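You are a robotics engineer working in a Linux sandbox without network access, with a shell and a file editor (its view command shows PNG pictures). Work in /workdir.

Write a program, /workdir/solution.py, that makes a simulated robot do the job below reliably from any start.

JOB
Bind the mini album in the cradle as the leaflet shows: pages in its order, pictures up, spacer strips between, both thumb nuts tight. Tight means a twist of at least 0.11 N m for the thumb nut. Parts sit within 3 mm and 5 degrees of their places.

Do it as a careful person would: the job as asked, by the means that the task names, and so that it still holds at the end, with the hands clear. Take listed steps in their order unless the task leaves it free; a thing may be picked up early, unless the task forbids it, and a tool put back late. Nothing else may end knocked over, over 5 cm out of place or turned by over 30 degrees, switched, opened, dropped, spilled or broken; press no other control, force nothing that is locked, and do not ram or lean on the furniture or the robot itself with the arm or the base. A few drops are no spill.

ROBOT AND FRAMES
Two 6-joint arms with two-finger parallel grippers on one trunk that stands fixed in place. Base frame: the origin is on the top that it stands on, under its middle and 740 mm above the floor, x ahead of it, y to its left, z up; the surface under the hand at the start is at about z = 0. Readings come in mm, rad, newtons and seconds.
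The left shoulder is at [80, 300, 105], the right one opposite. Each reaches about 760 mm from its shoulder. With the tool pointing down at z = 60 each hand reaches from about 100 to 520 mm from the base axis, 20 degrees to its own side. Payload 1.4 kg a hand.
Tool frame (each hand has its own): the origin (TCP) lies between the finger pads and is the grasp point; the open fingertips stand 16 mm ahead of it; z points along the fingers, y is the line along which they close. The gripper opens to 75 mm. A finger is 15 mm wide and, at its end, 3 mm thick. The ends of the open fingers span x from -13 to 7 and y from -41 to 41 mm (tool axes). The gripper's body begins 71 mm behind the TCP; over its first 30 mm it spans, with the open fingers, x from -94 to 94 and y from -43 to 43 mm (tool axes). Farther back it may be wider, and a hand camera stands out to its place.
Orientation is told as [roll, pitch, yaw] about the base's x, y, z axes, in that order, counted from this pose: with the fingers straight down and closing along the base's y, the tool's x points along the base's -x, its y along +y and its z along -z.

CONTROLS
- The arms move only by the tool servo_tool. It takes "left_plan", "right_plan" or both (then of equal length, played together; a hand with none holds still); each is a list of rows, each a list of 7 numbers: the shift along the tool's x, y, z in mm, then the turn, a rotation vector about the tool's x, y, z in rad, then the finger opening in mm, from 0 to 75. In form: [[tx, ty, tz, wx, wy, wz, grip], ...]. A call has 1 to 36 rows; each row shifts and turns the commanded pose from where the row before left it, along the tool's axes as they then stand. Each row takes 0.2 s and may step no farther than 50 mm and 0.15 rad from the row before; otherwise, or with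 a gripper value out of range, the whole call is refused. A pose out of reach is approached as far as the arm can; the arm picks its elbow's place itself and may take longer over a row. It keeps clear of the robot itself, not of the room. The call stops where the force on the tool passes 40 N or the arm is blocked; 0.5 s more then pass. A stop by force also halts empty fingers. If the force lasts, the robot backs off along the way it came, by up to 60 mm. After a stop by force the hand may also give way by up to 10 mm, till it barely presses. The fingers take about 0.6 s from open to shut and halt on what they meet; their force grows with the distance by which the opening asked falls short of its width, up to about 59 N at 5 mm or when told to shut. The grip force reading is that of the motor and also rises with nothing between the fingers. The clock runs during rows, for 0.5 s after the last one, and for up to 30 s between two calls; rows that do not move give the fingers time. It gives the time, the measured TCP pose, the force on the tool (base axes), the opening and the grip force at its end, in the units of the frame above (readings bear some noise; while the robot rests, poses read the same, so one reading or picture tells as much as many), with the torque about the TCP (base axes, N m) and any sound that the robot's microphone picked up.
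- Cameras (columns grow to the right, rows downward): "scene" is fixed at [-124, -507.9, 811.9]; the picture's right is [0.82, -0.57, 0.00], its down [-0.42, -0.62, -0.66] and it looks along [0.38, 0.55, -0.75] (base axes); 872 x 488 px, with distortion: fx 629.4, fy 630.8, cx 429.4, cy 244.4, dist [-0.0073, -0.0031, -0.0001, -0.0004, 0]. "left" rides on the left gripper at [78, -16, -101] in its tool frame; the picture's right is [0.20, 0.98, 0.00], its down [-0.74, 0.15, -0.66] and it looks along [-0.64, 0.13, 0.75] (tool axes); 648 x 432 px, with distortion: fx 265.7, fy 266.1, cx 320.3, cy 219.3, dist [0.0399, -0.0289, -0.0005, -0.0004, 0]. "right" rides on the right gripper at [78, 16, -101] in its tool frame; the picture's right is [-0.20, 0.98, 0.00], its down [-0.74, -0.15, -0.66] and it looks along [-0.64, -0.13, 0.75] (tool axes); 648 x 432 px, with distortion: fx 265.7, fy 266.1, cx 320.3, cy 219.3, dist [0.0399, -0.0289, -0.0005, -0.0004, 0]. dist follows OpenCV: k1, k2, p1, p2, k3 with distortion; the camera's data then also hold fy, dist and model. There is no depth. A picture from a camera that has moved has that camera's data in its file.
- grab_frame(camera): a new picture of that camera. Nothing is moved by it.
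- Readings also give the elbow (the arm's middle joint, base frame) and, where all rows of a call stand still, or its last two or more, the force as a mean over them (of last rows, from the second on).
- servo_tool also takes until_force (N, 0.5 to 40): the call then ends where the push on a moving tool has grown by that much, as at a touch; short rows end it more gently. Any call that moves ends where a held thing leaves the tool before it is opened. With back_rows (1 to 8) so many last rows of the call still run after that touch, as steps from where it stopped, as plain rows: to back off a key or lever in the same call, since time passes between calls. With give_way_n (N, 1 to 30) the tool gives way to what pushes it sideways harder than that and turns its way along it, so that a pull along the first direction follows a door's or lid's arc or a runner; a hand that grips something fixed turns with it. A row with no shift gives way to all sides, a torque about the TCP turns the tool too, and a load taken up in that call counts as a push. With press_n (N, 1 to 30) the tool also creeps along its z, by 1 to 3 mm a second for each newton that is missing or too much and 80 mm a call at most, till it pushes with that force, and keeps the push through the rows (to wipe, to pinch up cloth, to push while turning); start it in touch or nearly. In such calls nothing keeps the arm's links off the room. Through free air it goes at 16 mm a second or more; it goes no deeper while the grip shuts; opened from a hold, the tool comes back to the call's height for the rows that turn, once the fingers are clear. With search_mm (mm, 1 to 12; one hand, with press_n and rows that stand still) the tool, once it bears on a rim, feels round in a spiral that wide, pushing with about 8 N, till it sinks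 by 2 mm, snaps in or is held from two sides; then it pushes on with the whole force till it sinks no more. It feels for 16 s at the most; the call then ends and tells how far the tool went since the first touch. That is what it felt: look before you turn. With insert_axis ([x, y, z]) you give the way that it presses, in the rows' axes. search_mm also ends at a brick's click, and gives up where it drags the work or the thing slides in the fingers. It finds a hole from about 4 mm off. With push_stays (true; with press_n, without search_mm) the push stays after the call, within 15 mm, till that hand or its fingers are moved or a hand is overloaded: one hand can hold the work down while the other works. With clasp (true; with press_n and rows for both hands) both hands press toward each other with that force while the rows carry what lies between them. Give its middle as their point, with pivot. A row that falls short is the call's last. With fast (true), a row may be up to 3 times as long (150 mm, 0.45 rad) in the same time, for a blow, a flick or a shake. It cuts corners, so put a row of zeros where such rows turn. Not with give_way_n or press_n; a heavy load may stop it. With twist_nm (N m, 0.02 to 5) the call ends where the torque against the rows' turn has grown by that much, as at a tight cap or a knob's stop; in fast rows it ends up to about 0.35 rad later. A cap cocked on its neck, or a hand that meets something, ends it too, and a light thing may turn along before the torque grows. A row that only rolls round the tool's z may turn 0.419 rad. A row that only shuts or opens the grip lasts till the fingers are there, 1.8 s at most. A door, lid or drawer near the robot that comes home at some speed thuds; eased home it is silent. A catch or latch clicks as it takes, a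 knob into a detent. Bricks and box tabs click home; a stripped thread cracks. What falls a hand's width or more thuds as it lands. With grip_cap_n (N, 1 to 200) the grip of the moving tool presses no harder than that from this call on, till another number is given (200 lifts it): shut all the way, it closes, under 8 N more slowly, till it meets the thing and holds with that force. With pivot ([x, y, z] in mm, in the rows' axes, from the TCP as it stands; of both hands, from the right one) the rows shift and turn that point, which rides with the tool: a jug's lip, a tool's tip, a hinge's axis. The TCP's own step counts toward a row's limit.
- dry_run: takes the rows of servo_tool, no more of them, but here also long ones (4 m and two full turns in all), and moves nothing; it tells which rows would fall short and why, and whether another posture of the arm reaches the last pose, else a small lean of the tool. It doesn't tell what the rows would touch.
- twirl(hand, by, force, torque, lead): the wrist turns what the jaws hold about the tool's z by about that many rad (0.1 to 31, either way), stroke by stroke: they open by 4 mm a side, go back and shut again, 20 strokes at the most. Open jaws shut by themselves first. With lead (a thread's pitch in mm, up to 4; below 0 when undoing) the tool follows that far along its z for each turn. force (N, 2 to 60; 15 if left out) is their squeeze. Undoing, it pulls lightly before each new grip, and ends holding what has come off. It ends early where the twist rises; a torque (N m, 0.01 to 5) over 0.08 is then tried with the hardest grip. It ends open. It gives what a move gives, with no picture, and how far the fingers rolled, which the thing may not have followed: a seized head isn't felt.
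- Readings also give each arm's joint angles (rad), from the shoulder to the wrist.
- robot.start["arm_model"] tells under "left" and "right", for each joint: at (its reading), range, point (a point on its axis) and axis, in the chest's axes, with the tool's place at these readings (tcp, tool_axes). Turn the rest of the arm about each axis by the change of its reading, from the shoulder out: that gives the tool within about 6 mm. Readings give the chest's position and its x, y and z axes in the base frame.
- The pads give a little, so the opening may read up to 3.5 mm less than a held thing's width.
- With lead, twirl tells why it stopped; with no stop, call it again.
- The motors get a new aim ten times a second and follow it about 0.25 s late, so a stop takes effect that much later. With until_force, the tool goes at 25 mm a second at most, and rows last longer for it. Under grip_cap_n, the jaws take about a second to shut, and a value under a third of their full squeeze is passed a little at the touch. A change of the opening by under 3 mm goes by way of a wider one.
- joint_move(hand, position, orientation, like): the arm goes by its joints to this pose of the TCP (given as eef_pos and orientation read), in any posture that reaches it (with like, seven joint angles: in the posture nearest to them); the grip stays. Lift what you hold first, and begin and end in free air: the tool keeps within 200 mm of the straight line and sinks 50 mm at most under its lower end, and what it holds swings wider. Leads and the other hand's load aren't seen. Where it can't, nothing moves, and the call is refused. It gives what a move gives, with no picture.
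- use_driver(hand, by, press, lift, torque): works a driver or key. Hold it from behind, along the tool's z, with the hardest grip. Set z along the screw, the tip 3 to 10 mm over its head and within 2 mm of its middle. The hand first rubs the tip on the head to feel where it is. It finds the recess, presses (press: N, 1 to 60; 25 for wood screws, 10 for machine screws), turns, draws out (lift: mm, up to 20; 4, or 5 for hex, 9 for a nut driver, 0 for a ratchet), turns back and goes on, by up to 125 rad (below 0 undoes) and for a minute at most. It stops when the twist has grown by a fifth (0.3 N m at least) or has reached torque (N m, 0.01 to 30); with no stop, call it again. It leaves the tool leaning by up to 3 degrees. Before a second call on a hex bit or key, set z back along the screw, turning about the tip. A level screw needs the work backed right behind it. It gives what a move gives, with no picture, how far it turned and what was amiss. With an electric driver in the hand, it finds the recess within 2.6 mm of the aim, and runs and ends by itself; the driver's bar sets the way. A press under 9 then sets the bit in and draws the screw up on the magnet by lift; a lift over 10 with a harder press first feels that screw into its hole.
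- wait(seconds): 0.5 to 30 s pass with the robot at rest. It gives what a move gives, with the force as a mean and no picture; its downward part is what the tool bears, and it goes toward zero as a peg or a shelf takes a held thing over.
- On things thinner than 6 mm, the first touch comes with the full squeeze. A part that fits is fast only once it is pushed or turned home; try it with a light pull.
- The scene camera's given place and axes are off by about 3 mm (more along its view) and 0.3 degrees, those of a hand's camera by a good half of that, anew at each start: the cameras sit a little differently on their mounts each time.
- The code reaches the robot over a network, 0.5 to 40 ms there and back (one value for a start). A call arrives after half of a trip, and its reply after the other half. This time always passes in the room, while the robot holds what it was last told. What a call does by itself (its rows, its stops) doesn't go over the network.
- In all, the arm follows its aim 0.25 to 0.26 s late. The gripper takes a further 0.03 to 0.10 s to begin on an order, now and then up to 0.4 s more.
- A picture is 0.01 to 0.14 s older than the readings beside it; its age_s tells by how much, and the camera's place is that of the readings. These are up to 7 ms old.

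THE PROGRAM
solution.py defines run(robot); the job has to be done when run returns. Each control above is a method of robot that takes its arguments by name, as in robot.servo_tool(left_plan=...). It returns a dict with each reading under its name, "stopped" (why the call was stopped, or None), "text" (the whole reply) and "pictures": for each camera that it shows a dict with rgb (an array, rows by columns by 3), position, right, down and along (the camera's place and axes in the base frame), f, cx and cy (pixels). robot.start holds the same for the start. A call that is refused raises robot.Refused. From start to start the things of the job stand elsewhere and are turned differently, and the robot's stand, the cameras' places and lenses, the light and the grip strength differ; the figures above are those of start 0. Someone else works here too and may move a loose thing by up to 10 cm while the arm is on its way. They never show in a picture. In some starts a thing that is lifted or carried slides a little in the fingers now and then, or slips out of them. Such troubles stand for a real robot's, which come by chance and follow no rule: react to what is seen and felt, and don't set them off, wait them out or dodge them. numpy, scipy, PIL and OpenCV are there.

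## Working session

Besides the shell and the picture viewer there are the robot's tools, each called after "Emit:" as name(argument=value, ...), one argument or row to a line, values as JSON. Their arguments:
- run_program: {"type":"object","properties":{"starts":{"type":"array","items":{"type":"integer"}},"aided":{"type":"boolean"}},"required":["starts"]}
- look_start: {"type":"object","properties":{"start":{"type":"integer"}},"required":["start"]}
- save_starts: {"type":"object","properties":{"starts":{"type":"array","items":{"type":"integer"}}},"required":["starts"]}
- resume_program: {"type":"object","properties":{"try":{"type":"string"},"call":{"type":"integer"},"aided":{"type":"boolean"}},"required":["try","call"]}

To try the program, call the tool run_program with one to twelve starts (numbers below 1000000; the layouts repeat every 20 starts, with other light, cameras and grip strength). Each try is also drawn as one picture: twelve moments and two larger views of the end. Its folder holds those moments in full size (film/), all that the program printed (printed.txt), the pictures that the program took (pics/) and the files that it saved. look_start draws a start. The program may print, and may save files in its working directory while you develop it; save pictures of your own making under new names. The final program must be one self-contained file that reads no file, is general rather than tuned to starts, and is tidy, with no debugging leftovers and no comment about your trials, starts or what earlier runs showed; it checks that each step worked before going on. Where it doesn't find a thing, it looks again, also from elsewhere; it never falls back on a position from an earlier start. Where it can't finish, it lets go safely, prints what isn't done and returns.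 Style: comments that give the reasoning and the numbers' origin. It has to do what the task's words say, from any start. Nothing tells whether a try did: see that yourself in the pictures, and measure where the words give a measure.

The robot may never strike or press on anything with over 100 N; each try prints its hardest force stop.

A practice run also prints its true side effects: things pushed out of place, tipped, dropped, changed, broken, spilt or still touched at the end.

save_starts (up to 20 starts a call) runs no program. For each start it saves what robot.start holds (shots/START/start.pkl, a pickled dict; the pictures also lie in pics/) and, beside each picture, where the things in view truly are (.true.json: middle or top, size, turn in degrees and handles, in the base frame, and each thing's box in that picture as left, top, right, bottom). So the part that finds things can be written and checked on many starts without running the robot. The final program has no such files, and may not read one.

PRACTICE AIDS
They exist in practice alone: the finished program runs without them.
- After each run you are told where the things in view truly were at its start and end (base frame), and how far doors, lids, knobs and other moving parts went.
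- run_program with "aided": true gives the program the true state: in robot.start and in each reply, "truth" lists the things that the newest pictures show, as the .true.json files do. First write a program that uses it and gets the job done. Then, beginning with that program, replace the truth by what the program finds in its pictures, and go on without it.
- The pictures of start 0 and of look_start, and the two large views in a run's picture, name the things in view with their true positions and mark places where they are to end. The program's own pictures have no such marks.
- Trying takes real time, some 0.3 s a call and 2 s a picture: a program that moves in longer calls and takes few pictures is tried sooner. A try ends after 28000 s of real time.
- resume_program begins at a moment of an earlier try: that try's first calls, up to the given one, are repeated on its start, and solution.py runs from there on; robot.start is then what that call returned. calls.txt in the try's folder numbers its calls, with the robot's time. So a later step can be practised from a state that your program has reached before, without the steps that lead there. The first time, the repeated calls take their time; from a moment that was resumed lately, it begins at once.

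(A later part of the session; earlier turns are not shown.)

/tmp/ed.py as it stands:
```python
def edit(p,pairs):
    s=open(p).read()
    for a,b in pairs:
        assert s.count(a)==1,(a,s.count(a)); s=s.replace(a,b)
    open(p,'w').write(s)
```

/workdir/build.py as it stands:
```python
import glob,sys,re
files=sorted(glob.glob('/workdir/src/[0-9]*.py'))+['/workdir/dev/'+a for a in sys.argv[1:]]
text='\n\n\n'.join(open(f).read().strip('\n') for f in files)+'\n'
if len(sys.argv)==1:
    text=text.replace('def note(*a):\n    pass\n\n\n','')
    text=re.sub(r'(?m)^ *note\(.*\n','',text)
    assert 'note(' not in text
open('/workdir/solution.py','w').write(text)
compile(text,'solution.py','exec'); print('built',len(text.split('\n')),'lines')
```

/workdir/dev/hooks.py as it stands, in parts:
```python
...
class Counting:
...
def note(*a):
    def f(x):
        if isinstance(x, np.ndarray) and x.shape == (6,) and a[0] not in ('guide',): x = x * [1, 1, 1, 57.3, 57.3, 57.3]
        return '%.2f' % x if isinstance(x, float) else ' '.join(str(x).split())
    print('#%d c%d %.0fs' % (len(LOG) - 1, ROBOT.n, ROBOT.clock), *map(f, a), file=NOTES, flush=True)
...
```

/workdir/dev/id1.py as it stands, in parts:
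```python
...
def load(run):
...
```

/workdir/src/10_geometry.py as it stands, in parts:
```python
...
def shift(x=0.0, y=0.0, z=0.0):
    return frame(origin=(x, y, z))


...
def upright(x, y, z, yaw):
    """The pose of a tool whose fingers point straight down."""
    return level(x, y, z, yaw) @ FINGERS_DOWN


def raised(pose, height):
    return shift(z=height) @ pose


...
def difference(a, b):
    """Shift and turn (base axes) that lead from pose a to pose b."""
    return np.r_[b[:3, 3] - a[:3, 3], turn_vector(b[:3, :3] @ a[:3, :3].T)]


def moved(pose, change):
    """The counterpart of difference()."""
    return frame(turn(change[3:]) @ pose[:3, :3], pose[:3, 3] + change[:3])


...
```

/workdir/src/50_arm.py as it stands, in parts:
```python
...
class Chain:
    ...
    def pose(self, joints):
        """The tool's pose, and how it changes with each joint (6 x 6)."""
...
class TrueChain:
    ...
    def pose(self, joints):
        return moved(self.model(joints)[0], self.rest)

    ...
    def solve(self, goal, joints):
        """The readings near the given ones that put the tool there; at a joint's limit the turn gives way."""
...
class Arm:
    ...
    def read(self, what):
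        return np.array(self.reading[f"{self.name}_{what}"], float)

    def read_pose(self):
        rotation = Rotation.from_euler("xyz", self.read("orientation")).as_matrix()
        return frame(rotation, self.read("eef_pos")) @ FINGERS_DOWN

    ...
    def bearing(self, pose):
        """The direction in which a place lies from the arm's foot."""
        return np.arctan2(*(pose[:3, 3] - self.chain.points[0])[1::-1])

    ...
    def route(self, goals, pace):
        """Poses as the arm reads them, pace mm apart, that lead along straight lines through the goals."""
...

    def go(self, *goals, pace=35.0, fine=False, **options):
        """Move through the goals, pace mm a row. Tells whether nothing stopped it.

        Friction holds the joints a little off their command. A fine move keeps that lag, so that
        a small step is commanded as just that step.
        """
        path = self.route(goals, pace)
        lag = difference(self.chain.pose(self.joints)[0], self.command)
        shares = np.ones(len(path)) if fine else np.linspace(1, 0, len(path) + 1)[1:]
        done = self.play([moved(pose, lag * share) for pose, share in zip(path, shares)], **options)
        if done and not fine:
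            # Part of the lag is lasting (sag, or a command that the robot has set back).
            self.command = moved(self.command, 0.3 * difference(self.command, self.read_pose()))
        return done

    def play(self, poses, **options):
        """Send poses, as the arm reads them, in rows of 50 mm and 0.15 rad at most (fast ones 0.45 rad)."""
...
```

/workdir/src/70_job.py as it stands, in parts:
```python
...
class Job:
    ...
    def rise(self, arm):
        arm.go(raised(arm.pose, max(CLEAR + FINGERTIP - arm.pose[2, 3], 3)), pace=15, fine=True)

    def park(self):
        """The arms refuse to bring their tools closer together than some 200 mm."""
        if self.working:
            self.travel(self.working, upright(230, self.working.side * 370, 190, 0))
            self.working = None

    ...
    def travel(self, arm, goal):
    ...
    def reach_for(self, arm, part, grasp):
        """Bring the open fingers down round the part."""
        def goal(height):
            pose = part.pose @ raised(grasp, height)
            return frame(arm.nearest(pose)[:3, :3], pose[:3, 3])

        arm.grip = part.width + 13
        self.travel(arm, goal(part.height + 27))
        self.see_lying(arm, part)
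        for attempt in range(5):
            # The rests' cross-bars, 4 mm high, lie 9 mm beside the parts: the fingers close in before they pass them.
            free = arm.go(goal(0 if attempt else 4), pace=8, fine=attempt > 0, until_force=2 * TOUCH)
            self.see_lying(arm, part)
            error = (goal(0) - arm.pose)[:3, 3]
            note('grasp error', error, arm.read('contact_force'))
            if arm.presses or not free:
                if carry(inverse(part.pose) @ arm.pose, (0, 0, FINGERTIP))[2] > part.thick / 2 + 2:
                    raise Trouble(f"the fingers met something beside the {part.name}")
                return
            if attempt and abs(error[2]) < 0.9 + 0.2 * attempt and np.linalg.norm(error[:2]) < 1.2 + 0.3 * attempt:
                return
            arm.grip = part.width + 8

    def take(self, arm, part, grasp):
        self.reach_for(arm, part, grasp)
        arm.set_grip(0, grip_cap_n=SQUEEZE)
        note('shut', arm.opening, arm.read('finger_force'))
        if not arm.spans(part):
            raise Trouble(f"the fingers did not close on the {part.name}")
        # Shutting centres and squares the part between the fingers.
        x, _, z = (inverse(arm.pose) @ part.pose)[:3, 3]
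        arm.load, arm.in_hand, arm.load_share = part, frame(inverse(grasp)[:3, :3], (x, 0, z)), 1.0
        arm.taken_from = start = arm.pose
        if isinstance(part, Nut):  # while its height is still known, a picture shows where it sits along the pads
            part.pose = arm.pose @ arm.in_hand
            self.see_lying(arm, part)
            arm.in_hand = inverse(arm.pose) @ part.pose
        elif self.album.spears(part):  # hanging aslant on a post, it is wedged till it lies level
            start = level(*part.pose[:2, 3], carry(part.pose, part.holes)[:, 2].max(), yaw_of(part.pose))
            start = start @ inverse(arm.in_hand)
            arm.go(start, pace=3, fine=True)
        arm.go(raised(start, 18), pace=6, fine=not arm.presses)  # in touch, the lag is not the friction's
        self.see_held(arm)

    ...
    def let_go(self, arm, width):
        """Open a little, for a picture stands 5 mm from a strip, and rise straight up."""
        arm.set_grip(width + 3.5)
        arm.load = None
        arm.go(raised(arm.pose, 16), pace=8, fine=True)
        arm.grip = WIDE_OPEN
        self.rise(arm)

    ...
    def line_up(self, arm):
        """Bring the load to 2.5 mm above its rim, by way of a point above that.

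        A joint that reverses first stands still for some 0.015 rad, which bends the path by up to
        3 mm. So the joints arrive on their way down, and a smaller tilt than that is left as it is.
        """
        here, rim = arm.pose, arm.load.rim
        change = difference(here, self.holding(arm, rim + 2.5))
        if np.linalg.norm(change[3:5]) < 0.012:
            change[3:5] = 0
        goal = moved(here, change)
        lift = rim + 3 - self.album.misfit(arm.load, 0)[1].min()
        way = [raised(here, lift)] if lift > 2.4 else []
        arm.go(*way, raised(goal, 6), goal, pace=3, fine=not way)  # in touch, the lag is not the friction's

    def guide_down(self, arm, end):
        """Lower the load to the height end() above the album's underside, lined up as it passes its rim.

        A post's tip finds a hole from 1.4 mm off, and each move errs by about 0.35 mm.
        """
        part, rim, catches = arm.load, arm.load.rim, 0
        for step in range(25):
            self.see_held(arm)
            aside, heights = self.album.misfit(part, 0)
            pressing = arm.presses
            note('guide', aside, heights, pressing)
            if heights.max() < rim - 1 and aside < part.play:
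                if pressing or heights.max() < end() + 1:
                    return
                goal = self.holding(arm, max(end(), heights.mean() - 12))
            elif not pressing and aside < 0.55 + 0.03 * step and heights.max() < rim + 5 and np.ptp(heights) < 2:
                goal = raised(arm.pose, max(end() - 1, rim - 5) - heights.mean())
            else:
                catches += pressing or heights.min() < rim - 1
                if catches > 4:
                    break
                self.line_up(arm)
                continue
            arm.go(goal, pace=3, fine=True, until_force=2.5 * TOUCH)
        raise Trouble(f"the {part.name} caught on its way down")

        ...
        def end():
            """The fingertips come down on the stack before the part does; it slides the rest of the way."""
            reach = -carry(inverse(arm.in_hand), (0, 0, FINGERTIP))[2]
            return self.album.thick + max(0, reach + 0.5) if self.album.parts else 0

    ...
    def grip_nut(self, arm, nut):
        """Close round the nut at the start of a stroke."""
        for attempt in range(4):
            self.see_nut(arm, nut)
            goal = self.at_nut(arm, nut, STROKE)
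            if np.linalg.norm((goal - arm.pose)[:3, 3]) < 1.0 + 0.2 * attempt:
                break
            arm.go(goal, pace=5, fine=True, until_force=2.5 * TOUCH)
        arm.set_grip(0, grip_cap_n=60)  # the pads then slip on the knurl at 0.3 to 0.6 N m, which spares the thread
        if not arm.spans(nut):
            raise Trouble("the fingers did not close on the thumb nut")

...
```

Emit:
run_program(
  starts=[43,9,57],
  aided=true,
)

```text
start 43: the program ran to its end; ended at 404 s after 198 calls; force stops 0; side effects: none; picture: runs/043_start43/film.png
truly, at the start (base frame, mm): binding cradle middle [280.0, 20.0, 23.0], turned -90.0 degrees; post cover middle [275.0, -295.0, 42.0], turned -90.0 degrees; spacer strip middle [232.0, -145.0, 22.0], turned -89.0 degrees; album page middle [385.0, 181.0, 23.0], turned -87.0 degrees; spacer strip middle [286.0, -145.0, 22.0], turned -92.0 degrees; album page middle [275.0, 331.0, 23.0], turned -89.0 degrees; spacer strip middle [340.0, -145.0, 22.0], turned -90.0 degrees; album page middle [385.0, 331.0, 23.0], turned -91.0 degrees; spacer strip middle [394.0, -145.0, 22.0], turned -88.0 degrees; album page middle [275.0, 181.0, 23.0], turned -93.0 degrees; spacer strip middle [448.0, -145.0, 22.0], turned -91.0 degrees; patterned cover middle [385.0, -295.0, 22.0], turned -92.0 degrees; thumb nut middle [410.0, 55.0, 14.0], turned 90.0 degrees; thumb nut middle [410.0, -15.0, 14.0], turned 90.0 degrees; drying rest middle [330.0, -295.0, 14.0], turned -90.0 degrees; drying rest middle [330.0, 335.0, 14.0], turned -90.0 degrees
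truly, at the end (base frame, mm): binding cradle middle [280.0, 20.0, 23.0], turned -90.0 degrees; post cover middle [275.0, -295.0, 42.0], turned -90.0 degrees; spacer strip middle [232.0, -145.0, 22.0], turned -89.0 degrees; album page middle [385.0, 181.0, 23.0], turned -87.0 degrees; spacer strip middle [286.0, -145.0, 22.0], turned -92.0 degrees; album page middle [275.0, 331.0, 23.0], turned -89.0 degrees; spacer strip middle [340.0, -145.0, 22.0], turned -90.0 degrees; album page middle [385.0, 331.0, 23.0], turned -91.0 degrees; spacer strip middle [394.0, -145.0, 22.0], turned -88.0 degrees; album page middle [275.0, 181.0, 23.0], turned -93.0 degrees; spacer strip middle [448.0, -145.0, 22.0], turned -91.0 degrees; patterned cover middle [385.0, -295.0, 22.0], turned -92.0 degrees; thumb nut middle [410.0, 55.0, 14.0], turned 90.0 degrees; thumb nut middle [410.0, -15.0, 14.0], turned 90.0 degrees; drying rest middle [330.0, 335.0, 14.0], turned -90.0 degrees; drying rest middle [330.0, -295.0, 14.0], turned -90.0 degrees

start 9: the program ran to its end; ended at 385 s after 198 calls; force stops 0; side effects: none; picture: runs/043_start9/film.png
truly, at the start (base frame, mm): binding cradle middle [230.0, -30.0, 23.0], turned -90.0 degrees; post cover middle [225.0, -345.0, 42.0], turned -90.0 degrees; spacer strip middle [182.0, -195.0, 22.0], turned -89.0 degrees; album page middle [335.0, 131.0, 23.0], turned -87.0 degrees; spacer strip middle [236.0, -195.0, 22.0], turned -92.0 degrees; album page middle [225.0, 281.0, 23.0], turned -89.0 degrees; spacer strip middle [290.0, -195.0, 22.0], turned -90.0 degrees; album page middle [335.0, 281.0, 23.0], turned -91.0 degrees; spacer strip middle [344.0, -195.0, 22.0], turned -88.0 degrees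; album page middle [225.0, 131.0, 23.0], turned -93.0 degrees; spacer strip middle [398.0, -195.0, 22.0], turned -91.0 degrees; patterned cover middle [335.0, -345.0, 22.0], turned -92.0 degrees; thumb nut middle [360.0, 5.0, 14.0], turned 90.0 degrees; thumb nut middle [360.0, -65.0, 14.0], turned 90.0 degrees; drying rest middle [280.0, 285.0, 14.0], turned -90.0 degrees; drying rest middle [280.0, -345.0, 14.0], turned -90.0 degrees
truly, at the end (base frame, mm): binding cradle middle [230.0, -30.0, 23.0], turned -90.0 degrees; post cover middle [225.0, -345.0, 42.0], turned -90.0 degrees; spacer strip middle [182.0, -195.0, 22.0], turned -89.0 degrees; album page middle [335.0, 131.0, 23.0], turned -87.0 degrees; spacer strip middle [236.0, -195.0, 22.0], turned -92.0 degrees; album page middle [225.0, 281.0, 23.0], turned -89.0 degrees; spacer strip middle [290.0, -195.0, 22.0], turned -90.0 degrees; album page middle [335.0, 281.0, 23.0], turned -91.0 degrees; spacer strip middle [344.0, -195.0, 22.0], turned -88.0 degrees; album page middle [225.0, 131.0, 23.0], turned -93.0 degrees; spacer strip middle [398.0, -195.0, 22.0], turned -91.0 degrees; patterned cover middle [335.0, -345.0, 22.0], turned -92.0 degrees; thumb nut middle [360.0, 5.0, 14.0], turned 90.0 degrees; thumb nut middle [360.0, -65.0, 14.0], turned 90.0 degrees; drying rest middle [280.0, -345.0, 14.0], turned -90.0 degrees; drying rest middle [280.0, 285.0, 14.0], turned -90.0 degrees

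start 57: the program ran to its end; ended at 370 s after 198 calls; force stops 0; side effects: none; picture: runs/043_start57/film.png
truly, at the start (base frame, mm): binding cradle middle [230.0, 20.0, 23.0], turned -90.0 degrees; post cover middle [225.0, -295.0, 42.0], turned -90.0 degrees; spacer strip middle [182.0, -145.0, 22.0], turned -89.0 degrees; album page middle [335.0, 181.0, 23.0], turned -87.0 degrees; spacer strip middle [236.0, -145.0, 22.0], turned -92.0 degrees; album page middle [225.0, 331.0, 23.0], turned -89.0 degrees; spacer strip middle [290.0, -145.0, 22.0], turned -90.0 degrees; album page middle [335.0, 331.0, 23.0], turned -91.0 degrees; spacer strip middle [344.0, -145.0, 22.0], turned -88.0 degrees; album page middle [225.0, 181.0, 23.0], turned -93.0 degrees; spacer strip middle [398.0, -145.0, 22.0], turned -91.0 degrees; patterned cover middle [335.0, -295.0, 22.0], turned -92.0 degrees; thumb nut middle [368.0, 65.0, 14.0], turned -97.0 degrees; thumb nut middle [372.0, 3.0, 14.0], turned -136.0 degrees; drying rest middle [280.0, 335.0, 14.0], turned -90.0 degrees; drying rest middle [280.0, -295.0, 14.0], turned -90.0 degrees
truly, at the end (base frame, mm): binding cradle middle [230.0, 20.0, 23.0], turned -90.0 degrees; post cover middle [225.0, -295.0, 42.0], turned -90.0 degrees; spacer strip middle [182.0, -145.0, 22.0], turned -89.0 degrees; album page middle [335.0, 181.0, 23.0], turned -87.0 degrees; spacer strip middle [236.0, -145.0, 22.0], turned -92.0 degrees; album page middle [225.0, 331.0, 23.0], turned -89.0 degrees; spacer strip middle [290.0, -145.0, 22.0], turned -90.0 degrees; album page middle [335.0, 331.0, 23.0], turned -91.0 degrees; spacer strip middle [344.0, -145.0, 22.0], turned -88.0 degrees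; album page middle [225.0, 181.0, 23.0], turned -93.0 degrees; spacer strip middle [398.0, -145.0, 22.0], turned -91.0 degrees; patterned cover middle [335.0, -295.0, 22.0], turned -92.0 degrees; thumb nut middle [368.0, 65.0, 14.0], turned -97.0 degrees; thumb nut middle [372.0, 3.0, 14.0], turned -136.0 degrees; drying rest middle [280.0, 335.0, 14.0], turned -90.0 degrees; drying rest middle [280.0, -295.0, 14.0], turned -90.0 degrees
```

```bash
cd /workdir; for s in 43 9 57; do cut -d' ' -f4- runs/043_start$s/notes.txt; echo; done
```

```text
right 280 20 A rms [0.89 1.22 1.34 0.24 0.16 0.25] max [1.43 2.46 2.48] down [-0.14 0.35 -0.81 -9.02 21.31 39.23]
right 280 20 B15 rms [1.17 0.51 0.94 0.31 0.13 0.24] max [1.94 0.88 2.15] down [ 0.25 -0.97 -1.59 20.45 -33.77 -131.67]
right 280 20 B30 rms [1.1 0.96 0.77 0.29 0.23 0.22] max [1.76 1.79 1.29] down [ 0.15 -1.15 -0.57 -70.57 11.05 -173.09]
right 280 20 C rms [0.84 0.92 1.67 0.19 0.12 0.14] max [1.82 1.9 3.07] down [ 0.36 -0.27 -1.8 -14.85 61.82 66.82]
right 340 -80 A rms [0.82 0.65 1.47 0.07 0.08 0.24] max [1.51 1.2 2.51] down [ -0.38 -0.13 -1.5 -16.4 -18.38 -51.57]
right 340 -80 B15 rms [0.84 0.68 0.91 0.1 0.17 0.21] max [1.77 1.41 1.9 ] down [ 0.31 -0.3 0.5 46.79 98.29 84.36]
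right 340 -80 B30 rms [0.94 0.75 0.62 0.19 0.11 0.17] max [1.66 1.03 0.92] down [ -0.19 -0.3 0.59 -44.99 10.93 -0.42]
right 340 -80 C rms [0.89 0.77 0.44 0.07 0.07 0.24] max [1.6 1.47 0.92] down [ 1.1 0.22 1.88 -10.81 -6.97 -46.27]
right 230 -70 A rms [0.78 0.52 1.26 0.16 0.07 0.2 ] max [1.28 1.13 2.9 ] down [ 1.03 -0.29 2.01 -19.49 20.78 -34.77]
right 230 -70 B15 rms [0.64 1.32 0.55 0.09 0.12 0.17] max [1.08 1.85 1.18] down [ -0.15 0.29 0.7 -2.49 -19.41 -39.83]
right 230 -70 B30 rms [0.69 0.66 0.58 0.17 0.19 0.3 ] max [0.94 1.37 1.13] down [ -0.45 -0.42 -0.09 31.72 15.29 -28.55]
right 230 -70 C rms [0.43 0.53 0.71 0.1 0.07 0.21] max [0.68 0.98 1.67] down [ 0.35 0.68 0.28 8.26 16.58 51.12]
left 340 -30 A rms [1.2 1. 1.48 0.22 0.13 0.13] max [2.42 1.83 2.4 ] down [ 0.11 0.34 -0.71 -39.27 -76.67 -83.17]
left 340 -30 B15 rms [0.73 0.68 1.28 0.25 0.24 0.12] max [1.23 1.18 2.4 ] down [ 0.3 0.45 -0.72 97.9 24.69 -17.36]
left 340 -30 B30 rms [0.71 0.98 1.67 0.3 0.32 0.14] max [1.25 1.94 2.79] down [ 0.4 -0.14 -0.83 -39.72 31.63 -52.06]
left 340 -30 C rms [0.88 0.66 1.19 0.17 0.1 0.13] max [1.73 1.6 2.03] down [ 0.41 0.14 -0.51 -50.65 -14.34 -63.98]

right 280 20 A rms [0.5 0.69 0.94 0.19 0.1 0.12] max [1.11 1.1 1.88] down [ -0.16 0.07 0.59 2.58 -8.61 -12.02]
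right 280 20 B15 rms [0.47 0.69 0.74 0.15 0.08 0.15] max [1.02 1.24 1.48] down [ 1.45 0.74 -0.92 20.19 -66.95 -79.07]
right 280 20 B30 rms [0.76 1.01 1.17 0.31 0.21 0.15] max [1.59 1.47 1.9 ] down [ 0.65 0.25 -0.5 -31.41 -38.01 -57.11]
right 280 20 C rms [0.56 0.58 1.47 0.11 0.17 0.08] max [1.06 1.26 2.75] down [ -0.15 -0.66 -0.99 -36.87 30.59 -64.4 ]
right 340 -80 A rms [0.58 0.35 0.9 0.19 0.16 0.21] max [0.86 0.64 2. ] down [ -0.48 0.46 -2.41 -16.63 -75.78 -68. ]
right 340 -80 B15 rms [0.75 0.6 0.52 0.15 0.2 0.14] max [1.33 0.9 0.97] down [ 0.11 1.29 0.17 11.84 -57.76 -11.15]
right 340 -80 B30 rms [0.57 0.93 0.44 0.31 0.27 0.12] max [1.32 1.59 0.82] down [ -0.99 -0.91 -0.09 -5.54 -79.84 52.13]
right 340 -80 C rms [0.48 0.73 1.91 0.09 0.08 0.32] max [0.87 1.39 3.34] down [ 0.11 -0.11 -0.41 17.69 -62.5 46.67]
right 230 -70 A rms [0.38 0.44 0.57 0.14 0.09 0.18] max [0.89 0.71 0.95] down [ -0.15 -0.62 0.01 -20.18 39.42 56.24]
right 230 -70 B15 rms [0.71 1.1 0.52 0.2 0.21 0.09] max [1.21 2.15 1.17] down [ -0.65 -1.12 0.22 7.86 51.84 113.18]
right 230 -70 B30 rms [0.53 0.87 1.24 0.27 0.09 0.12] max [0.8 1.75 1.76] down [ 0.26 1.07 -0.12 100.03 45.12 23.17]
right 230 -70 C rms [0.73 0.99 1.12 0.12 0.09 0.27] max [1.58 1.87 1.82] down [ -0.83 -0.14 -0.69 -31.32 -24.56 -5.61]
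left 340 -30 A rms [1.01 0.8 1.08 0.26 0.23 0.18] max [1.78 1.89 1.71] down [ -0.09 1.26 -1.98 -86.13 29.55 -196.87]
left 340 -30 B15 rms [0.98 1.11 1.85 0.39 0.36 0.19] max [1.62 2.02 3.79] down [ -1.01 2.61 -3.49 17.36 -43.54 -2.68]
left 340 -30 B30 rms [0.67 0.44 1.49 0.32 0.37 0.16] max [1.26 0.84 2.62] down [ -0.3 0.36 -0.63 -5.59 -8.1 -59.17]
left 340 -30 C rms [1.09 1.02 1.21 0.18 0.11 0.11] max [2.22 2.16 1.89] down [ 0.71 -0.16 -0.51 -62.29 3.83 -103.98]

right 280 20 A rms [0.49 0.52 0.9 0.3 0.14 0.18] max [0.8 0.83 1.91] down [ -0.74 -0.68 -1.8 -2.82 8.7 -23.37]
right 280 20 B15 rms [1.09 0.85 1.67 0.32 0.31 0.2 ] max [2.28 1.72 2.72] down [ 0.65 -0.07 -1.41 31.63 -3.42 -68.82]
right 280 20 B30 rms [0.55 0.63 2.67 0.58 0.45 0.27] max [1.08 1.4 3.88] down [-0.05 1.27 0.47 -9.23 -8.51 10.41]
right 280 20 C rms [0.64 0.84 1.28 0.15 0.11 0.14] max [0.95 1.42 2.19] down [ 0.26 -0.69 -2.59 8.73 -60.5 -55.91]
right 340 -80 A rms [0.44 0.37 0.88 0.12 0.14 0.22] max [0.9 0.66 2.03] down [ 0.51 -0. 0.1 6.21 -17.64 -0.25]
right 340 -80 B15 rms [0.61 0.75 1.12 0.16 0.2 0.2 ] max [1.06 1.29 1.79] down [ 0.52 0.28 -1.1 6.44 -6.78 -40.52]
right 340 -80 B30 rms [0.72 0.83 1.07 0.21 0.13 0.18] max [1.39 1.55 2.05] down [ 0.31 -0.32 -0.7 -11.85 -92.34 -5.94]
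right 340 -80 C rms [1.12 1.1 1.21 0.17 0.19 0.39] max [2.11 1.65 1.89] down [ -1.39 -0.23 -1.2 -28.33 -45.95 28.68]
right 230 -70 A rms [0.44 0.72 0.92 0.2 0.16 0.23] max [0.71 1.51 1.77] down [ -0.55 0.18 0.39 -14.49 33.92 62.29]
right 230 -70 B15 rms [0.79 0.74 0.84 0.11 0.09 0.13] max [1.35 1.15 1.81] down [-0.35 -0.72 0.01 31.3 4.55 17.03]
right 230 -70 B30 rms [0.84 0.63 0.84 0.2 0.21 0.08] max [1.56 1.05 1.61] down [ 0.84 -0.3 1.4 -14.26 -70.73 -22.22]
right 230 -70 C rms [1.24 0.64 0.98 0.2 0.08 0.25] max [2.18 1.19 1.49] down [ 0.64 -0.12 0.69 -2.26 60.85 -35.39]
left 340 -30 A rms [1.34 1.42 1.24 0.38 0.37 0.21] max [2.28 2.83 2.16] down [ -2.27 2.34 -1.52 -5.75 19.87 -18.47]
left 340 -30 B15 rms [0.75 1.38 1.82 0.35 0.31 0.27] max [1.29 2.34 3.25] down [ -0.19 0.93 -0.29 17.93 -54.77 -42.3 ]
left 340 -30 B30 rms [0.61 1.16 2.46 0.44 0.42 0.15] max [1.09 1.96 3.92] down [ -0.4 -0.04 -0.64 -28.04 37.55 -74.49]
left 340 -30 C rms [1.26 0.86 1.54 0.26 0.25 0.12] max [2.64 1.61 2.47] down [ -1.1 0.67 -1.51 -22.49 44.22 -114.83]
```

```bash
cd /workdir; cat > dev/friction2.py <<'E'
def run(robot):
    global ROBOT
    ROBOT = Counting(robot)
    job = Job(ROBOT)
    rng = np.random.default_rng(1)
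    out = []
    for arm, x, y in ((job.right, 280, 20), (job.right, 340, -80), (job.left, 340, -30)):
        job.travel(arm, upright(x, y, 120, arm.bearing(shift(x, y)) + 0.5))
        base = arm.command.copy()
        for mode, up, pace, still, sd in (('same', 6, 3, 0, 0), ('vary', 6, 3, 0, .7), ('slow', 6, 1, 0, .7), ('still', 6, 3, 3, .7), ('none', 0, 3, 0, .7), ('quick', 6, 6, 0, .7)):
            lags = []
            for k in range(10):
                goal = moved(base, np.r_[rng.normal(0, 1, 3) * sd, 0, 0, 0])
                n = int(np.ceil(up / pace))
                poses = [raised(goal, up * j / n) for j in list(range(1, n + 1)) + list(range(n - 1, 0, -1))] + [goal] * (1 + still)
                arm.play(poses)
                lag = difference(arm.command, arm.read_pose())
                J = arm.chain.pose(arm.joints)[1]
                out.append((arm.name, x, y, mode, arm.command.copy(), arm.read_pose(), np.linalg.solve(J, lag), arm.read('contact_force')))
                if k: lags.append(lag)
            lags = np.array(lags)
            note(arm.name, x, y, mode, 'mean', lags.mean(0)[:3], 'sd', lags.std(0)[:3], 'diff', np.diff(lags, axis=0).std(0)[:3], 'joint sd', np.array([o[6] for o in out[-9:]]).std(0).round(4).tolist())
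    pickle.dump(out, open('lags.pkl', 'wb'))
    job.park()
E
python build.py hooks.py friction2.py
```

```text
built 1956 lines
```

Emit:
run_program(
  starts=[43],
  aided=true,
)

```text
start 43: the program ran to its end; ended at 291 s after 185 calls; force stops 0; side effects: none; picture: runs/044_start43/film.png
truly, at the start (base frame, mm): binding cradle middle [280.0, 20.0, 23.0], turned -90.0 degrees; post cover middle [275.0, -295.0, 42.0], turned -90.0 degrees; spacer strip middle [232.0, -145.0, 22.0], turned -89.0 degrees; album page middle [385.0, 181.0, 23.0], turned -87.0 degrees; spacer strip middle [286.0, -145.0, 22.0], turned -92.0 degrees; album page middle [275.0, 331.0, 23.0], turned -89.0 degrees; spacer strip middle [340.0, -145.0, 22.0], turned -90.0 degrees; album page middle [385.0, 331.0, 23.0], turned -91.0 degrees; spacer strip middle [394.0, -145.0, 22.0], turned -88.0 degrees; album page middle [275.0, 181.0, 23.0], turned -93.0 degrees; spacer strip middle [448.0, -145.0, 22.0], turned -91.0 degrees; patterned cover middle [385.0, -295.0, 22.0], turned -92.0 degrees; thumb nut middle [410.0, 55.0, 14.0], turned 90.0 degrees; thumb nut middle [410.0, -15.0, 14.0], turned 90.0 degrees; drying rest middle [330.0, -295.0, 14.0], turned -90.0 degrees; drying rest middle [330.0, 335.0, 14.0], turned -90.0 degrees
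truly, at the end (base frame, mm): binding cradle middle [280.0, 20.0, 23.0], turned -90.0 degrees; post cover middle [275.0, -295.0, 42.0], turned -90.0 degrees; spacer strip middle [232.0, -145.0, 22.0], turned -89.0 degrees; album page middle [385.0, 181.0, 23.0], turned -87.0 degrees; spacer strip middle [286.0, -145.0, 22.0], turned -92.0 degrees; album page middle [275.0, 331.0, 23.0], turned -89.0 degrees; spacer strip middle [340.0, -145.0, 22.0], turned -90.0 degrees; album page middle [385.0, 331.0, 23.0], turned -91.0 degrees; spacer strip middle [394.0, -145.0, 22.0], turned -88.0 degrees; album page middle [275.0, 181.0, 23.0], turned -93.0 degrees; spacer strip middle [448.0, -145.0, 22.0], turned -91.0 degrees; patterned cover middle [385.0, -295.0, 22.0], turned -92.0 degrees; thumb nut middle [410.0, 55.0, 14.0], turned 90.0 degrees; thumb nut middle [410.0, -15.0, 14.0], turned 90.0 degrees; drying rest middle [330.0, 335.0, 14.0], turned -90.0 degrees; drying rest middle [330.0, -295.0, 14.0], turned -90.0 degrees
```

```bash
cd /workdir; cut -d' ' -f4- runs/044_start43/notes.txt; python - <<'E'
import pickle,numpy as np
np.set_printoptions(precision=1,suppress=True,linewidth=200)
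o=pickle.load(open('/workdir/runs/044_start43/lags.pkl','rb'))
for r in o[:40]: print(r[3],r[4][:3,3],r[5][:3,3]-r[4][:3,3],r[6]*1000,r[7])
E
```

```text
right 280 20 same mean [ 0.07 -1.08 0.01] sd [0.34 0.54 1.06] diff [0.53 0.82 1.64] joint sd [0.0009, 0.0022, 0.0064, 0.0037, 0.0006, 0.0008]
right 280 20 vary mean [-0.2 -0.81 -0.26] sd [0.4 0.5 0.81] diff [0.6 0.55 1.18] joint sd [0.001, 0.0022, 0.0056, 0.003, 0.0008, 0.0015]
right 280 20 slow mean [-0.2 -1.1 -0.62] sd [0.45 0.39 0.86] diff [0.56 0.6 1.56] joint sd [0.0009, 0.0019, 0.0061, 0.0038, 0.0004, 0.0011]
right 280 20 still mean [-0.36 -1.32 -0.48] sd [0.4 0.58 1.02] diff [0.68 0.74 1.8 ] joint sd [0.0013, 0.0022, 0.0062, 0.0041, 0.0004, 0.0013]
right 280 20 none mean [ 0.39 -0.69 -0.41] sd [0.43 0.53 0.48] diff [0.4 0.69 0.62] joint sd [0.0006, 0.0036, 0.0049, 0.0032, 0.0006, 0.0019]
right 280 20 quick mean [-0.2 -0.84 -0.2 ] sd [0.24 0.53 0.97] diff [0.39 0.64 1.71] joint sd [0.0009, 0.0022, 0.0047, 0.003, 0.0007, 0.0011]
right 340 -80 same mean [-1.07 -0.35 -0.19] sd [0.46 0.29 0.59] diff [0.4 0.45 0.67] joint sd [0.0011, 0.0021, 0.004, 0.0025, 0.0006, 0.0008]
right 340 -80 vary mean [-0.74 -0.32 0.08] sd [0.36 0.48 1.1 ] diff [0.4 0.53 1.31] joint sd [0.0006, 0.0017, 0.0052, 0.0033, 0.0006, 0.0011]
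right 340 -80 slow mean [-0.92 -0.45 0.23] sd [0.44 0.37 0.65] diff [0.59 0.65 1.09] joint sd [0.0007, 0.0011, 0.0035, 0.0018, 0.0006, 0.0015]
right 340 -80 still mean [-0.33 -0.25 0.02] sd [0.43 0.24 0.56] diff [0.55 0.24 0.78] joint sd [0.0013, 0.0012, 0.0024, 0.0015, 0.0008, 0.0016]
right 340 -80 none mean [ 0.14 -0.99 -0.9 ] sd [0.7 0.51 0.52] diff [0.82 0.83 0.69] joint sd [0.0014, 0.0023, 0.0049, 0.0028, 0.0006, 0.0014]
right 340 -80 quick mean [-0.39 -0.61 0.36] sd [0.43 0.4 0.93] diff [0.48 0.35 1.59] joint sd [0.0009, 0.0016, 0.0037, 0.0022, 0.0004, 0.0019]
left 340 -30 same mean [-0.31 -0.02 -0.58] sd [0.59 0.46 0.48] diff [0.83 0.68 0.87] joint sd [0.0013, 0.0033, 0.0065, 0.0035, 0.0007, 0.0007]
left 340 -30 vary mean [-0.49 0.14 -0.45] sd [0.43 0.54 1.05] diff [0.36 0.85 1.57] joint sd [0.001, 0.0041, 0.0106, 0.0058, 0.0007, 0.0013]
left 340 -30 slow mean [-0.65 0.28 -0.48] sd [0.58 0.41 0.88] diff [0.97 0.57 1.44] joint sd [0.0008, 0.0045, 0.0108, 0.0058, 0.0006, 0.0012]
left 340 -30 still mean [-0.38 -0.19 -0.86] sd [0.33 0.53 0.7 ] diff [0.62 0.83 1.14] joint sd [0.0009, 0.0011, 0.0039, 0.0026, 0.0005, 0.0016]
left 340 -30 none mean [-0.06 -0.17 -0.68] sd [0.59 0.4 1.06] diff [0.77 0.65 1.46] joint sd [0.001, 0.0033, 0.0057, 0.0038, 0.0006, 0.002]
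left 340 -30 quick mean [-0.54 0.06 -0.02] sd [0.49 0.46 0.91] diff [0.51 0.52 1.54] joint sd [0.001, 0.0034, 0.0061, 0.0028, 0.0004, 0.0016]
same [282.   21.9 122.7] [-0.4 -1.3 -1.8] [-0.9  2.2  5.   1.4  0.7  2.7] [0.8 2.6 0.1]
same [282.   21.9 122.7] [-0.2 -1.1  1.1] [-1.3  1.5 -6.3  9.4 -0.1  1.4] [1.  3.7 2.4]
same [282.   21.9 122.7] [ 0.5 -0.8  0.8] [-2.2  3.  -7.8  8.   0.3  1.5] [0.8 1.  1.7]
same [282.   21.9 122.7] [-0.1 -1.4 -0.7] [-1.9  7.2 -7.3 11.4 -0.2  0.7] [1.4 4.1 1.4]
same [282.   21.9 122.7] [ 0.3 -1.5 -1.2] [-2.4  3.8 -0.2  5.   0.7  0.2] [4. 7. 3.]
same [282.   21.9 122.7] [ 0.4 -1.9 -1.1] [-3.1  2.4  1.8  4.4  0.7 -0.5] [4.8 8.7 3.5]
same [282.   21.9 122.7] [ 0.3 -0.3  1.7] [ -1.4   5.  -14.9  12.7  -1.   -0.8] [ 0.2 -0.5  0.9]
same [282.   21.9 122.7] [-0.6 -1.5 -1.3] [-0.8 -1.4  8.5 -0.2 -0.1 -0.2] [5.1 7.5 2.3]
same [282.   21.9 122.7] [-0.1 -0.6 -0.1] [-0.1  3.2 -4.1  6.   1.2  0.5] [3.2 4.6 2.9]
same [282.   21.9 122.7] [ 0.3 -0.3  0.7] [-1.1  3.3 -7.9  7.  -0.1 -0.4] [1.3 1.7 2.2]
vary [283.5  21.2 122.5] [-0.6 -0.3 -1.7] [1.3 3.  2.7 0.2 1.7 4. ] [5.  7.9 3.2]
vary [283.5  22.4 123.2] [-0.4  0.   0.9] [ 1.4  2.1 -6.8  6.2  1.7  2. ] [1.5 3.1 2.5]
vary [281.7  20.8 122.8] [ 0.2 -0.1  0.1] [-0.2  6.  -9.7  7.9  0.8  0.4] [2.7 4.3 2.3]
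vary [282.1  21.  122.2] [ 0.1 -1.  -0.9] [-1.4  3.1 -0.5  3.8  0.8  1.2] [5.8 9.1 3.2]
vary [281.9  21.2 122.6] [-0.6 -1.2 -0.9] [-0.4  0.3  4.   2.5 -0.1  0.2] [3.9 6.9 2.2]
vary [282.1  21.9 122.3] [-0.3 -0.4  0.6] [ 0.3 -1.1 -0.6  2.7  0.3 -1. ] [0.8 0.9 2.4]
vary [282.4  22.6 122.9] [-0.8 -1.1 -1.5] [ 0.2 -0.2  7.4 -0.3 -0.2 -0.2] [5.3 7.7 3.7]
vary [281.5  22.4 122.3] [ 0.  -1.5 -1.2] [-2.   0.7  4.7  1.5 -0.2 -2.4] [4.1 5.4 1.9]
vary [282.6  21.2 123.4] [-0.4 -1.   0.4] [ 0.1  2.7 -5.1  8.4  1.7  2.7] [3.3 6.6 2.3]
vary [282.   21.  122.5] [ 0.5 -1.  -0.1] [-1.8  4.5 -6.1  7.6  1.7  0.8] [3.6 6.2 2.5]
slow [282.   22.1 122. ] [-0.6 -1.1 -0.5] [-0.1  1.   1.3  4.5 -0.2 -1.5] [4.  6.3 2.4]
slow [281.2  22.1 122.4] [-0.3 -0.7 -0.4] [ 0.2  0.5  1.4  2.3  0.7 -1.2] [2.2 3.6 2.1]
slow [282.2  22.4 121.5] [-0.9 -1.4 -1.5] [ 0.3  0.2  7.   1.4  0.7 -1.1] [3.9 7.3 3.4]
slow [282.2  22.8 122.5] [ 0.3 -0.3  1.2] [ -0.9   5.1 -12.8  11.    0.3  -0.3] [1.5 1.7 2.5]
slow [281.5  22.5 122.9] [ 0.7 -0.9 -1.3] [-2.3  2.1  2.5 -0.4  0.7 -1.7] [4.1 4.9 3.2]
slow [282.7  21.7 121.7] [ 0.  -1.6 -1.4] [-2.3  0.4  6.   0.5 -0.1  0.3] [2.8 6.1 2.4]
slow [282.   21.6 123.2] [-0.3 -1.3 -0.6] [-0.8  0.7  2.3  3.5  0.8 -0.2] [-3.2 -4.8 -3. ]
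slow [282.2  20.8 121.9] [-0.4 -1.  -0.8] [-0.4  4.6 -3.2  7.2  0.8  2.2] [2.8 6.8 3.1]
slow [282.7  22.4 122.2] [-0.6 -1.1  0.4] [ 0.   2.1 -4.1  8.4  0.8  0.6] [2.5 3.5 2.8]
slow [282.1  22.2 123. ] [-0.4 -1.5 -1.3] [-1.3 -0.6  7.2  0.2 -0.2 -0.7] [4.3 6.1 1.9]
still [282.6  22.1 122.6] [-0.6 -1.4  0.3] [-0.2  0.4 -0.9  6.9  0.8  0.4] [3.6 5.  2.6]
still [281.9  22.7 121.1] [-0.4 -1.2 -0.7] [-0.7  1.4  1.6  3.9 -0.2 -2. ] [4.2 5.6 1.6]
still [281.9  22.  121.7] [-0.3 -2.3 -0.4] [-2.  -0.7  4.   5.3  0.7 -1.4] [4.  7.  2.4]
still [282.3  21.5 123.3] [-0.6 -1.9 -1.5] [-1.5 -3.  11.8 -2.  -0.1  1.1] [-0.6 -0.9 -1.7]
still [282.   22.4 123.5] [ 0.6 -2.   0.2] [-4.1 -1.2  1.8  4.  -0.1 -1.4] [1.6 2.8 1.4]
still [282.2  21.3 121.7] [-0.4 -0.5 -1.5] [ 0.1  3.6  1.   2.2 -0.1  0.7] [1.4 3.  0.7]
still [283.2  21.8 122.2] [-0.7 -1.3 -1.1] [-0.5 -0.3  5.8  1.3 -0.1  2.1] [4.1 6.2 2.6]
still [282.1  21.8 123.3] [-0.3 -1.   2. ] [ -0.8   2.7 -12.   13.9  -0.1  -0.1] [1.2 0.9 1.1]
still [282.   21.9 122.2] [-0.9 -0.9 -1. ] [ 0.7  0.6  4.   2.3 -0.2 -0.7] [3.7 6.3 2.5]
still [282.3  21.2 123.2] [-0.2 -0.7 -0.5] [-0.1  3.9 -3.5  6.   0.8  0.5] [2.6 4.3 2. ]
```

```bash
cd /workdir; mkdir -p /workdir/dev/keep; cp -r src dev/keep/src_ctx8_start; grep -n "fine" src/*.py; python - <<'E'
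exec(open('/tmp/ed.py').read())
edit('src/50_arm.py',[
('''    def go(self, *goals, pace=35.0, fine=False, **options):
        """Move through the goals, pace mm a row. Tells whether nothing stopped it.

        Friction holds the joints a little off their command. A fine move keeps that lag, so that
        a small step is commanded as just that step.
        """
        path = self.route(goals, pace)
        lag = difference(self.chain.pose(self.joints)[0], self.command)
        shares = np.ones(len(path)) if fine else np.linspace(1, 0, len(path) + 1)[1:]
        done = self.play([moved(pose, lag * share) for pose, share in zip(path, shares)], **options)
        if done and not fine:
            # Part of the lag is lasting (sag, or a command that the robot has set back).
            self.command = moved(self.command, 0.3 * difference(self.command, self.read_pose()))
        return done
''','''    def go(self, *goals, pace=35.0, **options):
        """Move through the goals, pace mm a row. Tells whether nothing stopped it."""
        path = self.route(goals, pace)
        lag = difference(self.chain.pose(self.joints)[0], self.command)
        shares = np.linspace(1, 0, len(path) + 1)[1:]
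        done = self.play([moved(pose, lag * share) for pose, share in zip(path, shares)], **options)
        if done and not self.presses:
            # The tool comes to rest about 1 mm off its command. Half of that is new with each move and
            # half lasts (sag, friction), so the next moves allow for a running mean of it.
            self.command = moved(self.command, 0.4 * difference(self.command, self.read_pose()))
        return done
'''),
])
edit('src/70_job.py',[
("pace=15, fine=True)","pace=15)"),
("pace=8, fine=attempt > 0, until","pace=8, until"),
("arm.go(start, pace=3, fine=True)","arm.go(start, pace=3)"),
("pace=6, fine=not arm.presses)  # in touch, the lag is not the friction's","pace=6)"),
("pace=8, fine=True)","pace=8)"),
("pace=3, fine=not way)  # in touch, the lag is not the friction's","pace=3)"),
("arm.go(goal, pace=3, fine=True, until","arm.go(goal, pace=3, until"),
("pace=5, fine=True, until","pace=5, until"),
('''            note('guide', aside, heights, pressing)
''','''            note('guide', aside, heights, pressing)
            if pressing and isinstance(part, Nut) and aside < part.play:  # its thread has hold: it must not be lifted
                part.pose = raised(part.pose, min(end() - heights.mean(), 0))
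                return
'''),
])
E
grep -n "fine" src/*.py
cat > dev/friction1.py <<'E'
def run(robot):
    global ROBOT
    ROBOT = Counting(robot)
    job = Job(ROBOT)
    rng = np.random.default_rng(1)
    for arm, x, y in ((job.right, 280, 20), (job.right, 340, -80), (job.right, 230, -70), (job.left, 340, -30)):
        job.travel(arm, upright(x, y, 120, arm.bearing(shift(x, y)) + 0.5))
        base = arm.pose
        for mode in ('up6', 'up3', 'direct'):
            errs, downs = [], []
            for k in range(12):
                goal = moved(base, np.r_[rng.normal(0, 0.7, 3), 0, 0, rng.normal(0, 0.006)])
                here = arm.pose
                ch = difference(here, goal); ch[3:5] = 0; goal = moved(here, ch)
                arm.go(*([] if mode == 'direct' else [raised(goal, int(mode[2]))]), goal, pace=3)
                errs.append(difference(goal, arm.pose))
                if k % 3 == 2:
                    p = arm.pose; arm.go(raised(p, -7), pace=3, until_force=20); downs.append(difference(raised(p, -7), arm.pose)[:3])
                    arm.go(raised(base, 6), base, pace=3)
            e = np.array(errs)
            note(arm.name, x, y, mode, 'rms', np.sqrt((e ** 2).mean(0)), 'max', np.abs(e[:, :3]).max(0), 'down', np.sqrt((np.array(downs) ** 2).mean(0)))
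    job.park()
E
python build.py hooks.py friction1.py
```

```text
src/30_mat.py:140:    def refine(self, pose):
src/30_mat.py:186:    pose = lines.refine(start) if doubt < 3 else None
src/30_mat.py:188:        pose = lines.refine(lines.rough_pose(start))
src/50_arm.py:154:        """The angles read in steps of 0.1 degrees, or 0.7 mm at the tool; the tool's pose reads finer."""
src/50_arm.py:221:    def go(self, *goals, pace=35.0, fine=False, **options):
src/50_arm.py:224:        Friction holds the joints a little off their command. A fine move keeps that lag, so that
src/50_arm.py:229:        shares = np.ones(len(path)) if fine else np.linspace(1, 0, len(path) + 1)[1:]
src/50_arm.py:231:        if done and not fine:
src/70_job.py:45:        arm.go(raised(arm.pose, max(CLEAR + FINGERTIP - arm.pose[2, 3], 3)), pace=15, fine=True)
src/70_job.py:304:            free = arm.go(goal(0 if attempt else 4), pace=8, fine=attempt > 0, until_force=2 * TOUCH)
src/70_job.py:333:            arm.go(start, pace=3, fine=True)
src/70_job.py:334:        arm.go(raised(start, 18), pace=6, fine=not arm.presses)  # in touch, the lag is not the friction's
src/70_job.py:357:        arm.go(raised(arm.pose, 16), pace=8, fine=True)
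src/70_job.py:399:        arm.go(*way, raised(goal, 6), goal, pace=3, fine=not way)  # in touch, the lag is not the friction's
src/70_job.py:424:            arm.go(goal, pace=3, fine=True, until_force=2.5 * TOUCH)
src/70_job.py:512:            arm.go(goal, pace=5, fine=True, until_force=2.5 * TOUCH)
src/30_mat.py:140:    def refine(self, pose):
src/30_mat.py:186:    pose = lines.refine(start) if doubt < 3 else None
src/30_mat.py:188:        pose = lines.refine(lines.rough_pose(start))
src/50_arm.py:154:        """The angles read in steps of 0.1 degrees, or 0.7 mm at the tool; the tool's pose reads finer."""
built 1954 lines
```

Emit:
run_program(
  starts=[43,57],
  aided=true,
)

```text
start 43: the program ran to its end; ended at 342 s after 246 calls; force stops 0; side effects: none; picture: runs/045_start43/film.png
truly, at the start (base frame, mm): binding cradle middle [280.0, 20.0, 23.0], turned -90.0 degrees; post cover middle [275.0, -295.0, 42.0], turned -90.0 degrees; spacer strip middle [232.0, -145.0, 22.0], turned -89.0 degrees; album page middle [385.0, 181.0, 23.0], turned -87.0 degrees; spacer strip middle [286.0, -145.0, 22.0], turned -92.0 degrees; album page middle [275.0, 331.0, 23.0], turned -89.0 degrees; spacer strip middle [340.0, -145.0, 22.0], turned -90.0 degrees; album page middle [385.0, 331.0, 23.0], turned -91.0 degrees; spacer strip middle [394.0, -145.0, 22.0], turned -88.0 degrees; album page middle [275.0, 181.0, 23.0], turned -93.0 degrees; spacer strip middle [448.0, -145.0, 22.0], turned -91.0 degrees; patterned cover middle [385.0, -295.0, 22.0], turned -92.0 degrees; thumb nut middle [410.0, 55.0, 14.0], turned 90.0 degrees; thumb nut middle [410.0, -15.0, 14.0], turned 90.0 degrees; drying rest middle [330.0, -295.0, 14.0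], turned -90.0 degrees; drying rest middle [330.0, 335.0, 14.0], turned -90.0 degrees
truly, at the end (base frame, mm): binding cradle middle [280.0, 20.0, 23.0], turned -90.0 degrees; post cover middle [275.0, -295.0, 42.0], turned -90.0 degrees; spacer strip middle [232.0, -145.0, 22.0], turned -89.0 degrees; album page middle [385.0, 181.0, 23.0], turned -87.0 degrees; spacer strip middle [286.0, -145.0, 22.0], turned -92.0 degrees; album page middle [275.0, 331.0, 23.0], turned -89.0 degrees; spacer strip middle [340.0, -145.0, 22.0], turned -90.0 degrees; album page middle [385.0, 331.0, 23.0], turned -91.0 degrees; spacer strip middle [394.0, -145.0, 22.0], turned -88.0 degrees; album page middle [275.0, 181.0, 23.0], turned -93.0 degrees; spacer strip middle [448.0, -145.0, 22.0], turned -91.0 degrees; patterned cover middle [385.0, -295.0, 22.0], turned -92.0 degrees; thumb nut middle [410.0, 55.0, 14.0], turned 90.0 degrees; thumb nut middle [410.0, -15.0, 14.0], turned 90.0 degrees; drying rest middle [330.0, 335.0, 14.0], turned -90.0 degrees; drying rest middle [330.0, -295.0, 14.0], turned -90.0 degrees

start 57: the program ran to its end; ended at 343 s after 246 calls; force stops 0; side effects: none; picture: runs/045_start57/film.png
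truly, at the start (base frame, mm): binding cradle middle [230.0, 20.0, 23.0], turned -90.0 degrees; post cover middle [225.0, -295.0, 42.0], turned -90.0 degrees; spacer strip middle [182.0, -145.0, 22.0], turned -89.0 degrees; album page middle [335.0, 181.0, 23.0], turned -87.0 degrees; spacer strip middle [236.0, -145.0, 22.0], turned -92.0 degrees; album page middle [225.0, 331.0, 23.0], turned -89.0 degrees; spacer strip middle [290.0, -145.0, 22.0], turned -90.0 degrees; album page middle [335.0, 331.0, 23.0], turned -91.0 degrees; spacer strip middle [344.0, -145.0, 22.0], turned -88.0 degrees; album page middle [225.0, 181.0, 23.0], turned -93.0 degrees; spacer strip middle [398.0, -145.0, 22.0], turned -91.0 degrees; patterned cover middle [335.0, -295.0, 22.0], turned -92.0 degrees; thumb nut middle [368.0, 65.0, 14.0], turned -97.0 degrees; thumb nut middle [372.0, 3.0, 14.0], turned -136.0 degrees; drying rest middle [280.0, 335.0, 14.0], turned -90.0 degrees; drying rest middle [280.0, -295.0, 14.0], turned -90.0 degrees
truly, at the end (base frame, mm): binding cradle middle [230.0, 20.0, 23.0], turned -90.0 degrees; post cover middle [225.0, -295.0, 42.0], turned -90.0 degrees; spacer strip middle [182.0, -145.0, 22.0], turned -89.0 degrees; album page middle [335.0, 181.0, 23.0], turned -87.0 degrees; spacer strip middle [236.0, -145.0, 22.0], turned -92.0 degrees; album page middle [225.0, 331.0, 23.0], turned -89.0 degrees; spacer strip middle [290.0, -145.0, 22.0], turned -90.0 degrees; album page middle [335.0, 331.0, 23.0], turned -91.0 degrees; spacer strip middle [344.0, -145.0, 22.0], turned -88.0 degrees; album page middle [225.0, 181.0, 23.0], turned -93.0 degrees; spacer strip middle [398.0, -145.0, 22.0], turned -91.0 degrees; patterned cover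 middle [335.0, -295.0, 22.0], turned -92.0 degrees; thumb nut middle [368.0, 65.0, 14.0], turned -97.0 degrees; thumb nut middle [372.0, 3.0, 14.0], turned -136.0 degrees; drying rest middle [280.0, 335.0, 14.0], turned -90.0 degrees; drying rest middle [280.0, -295.0, 14.0], turned -90.0 degrees
```

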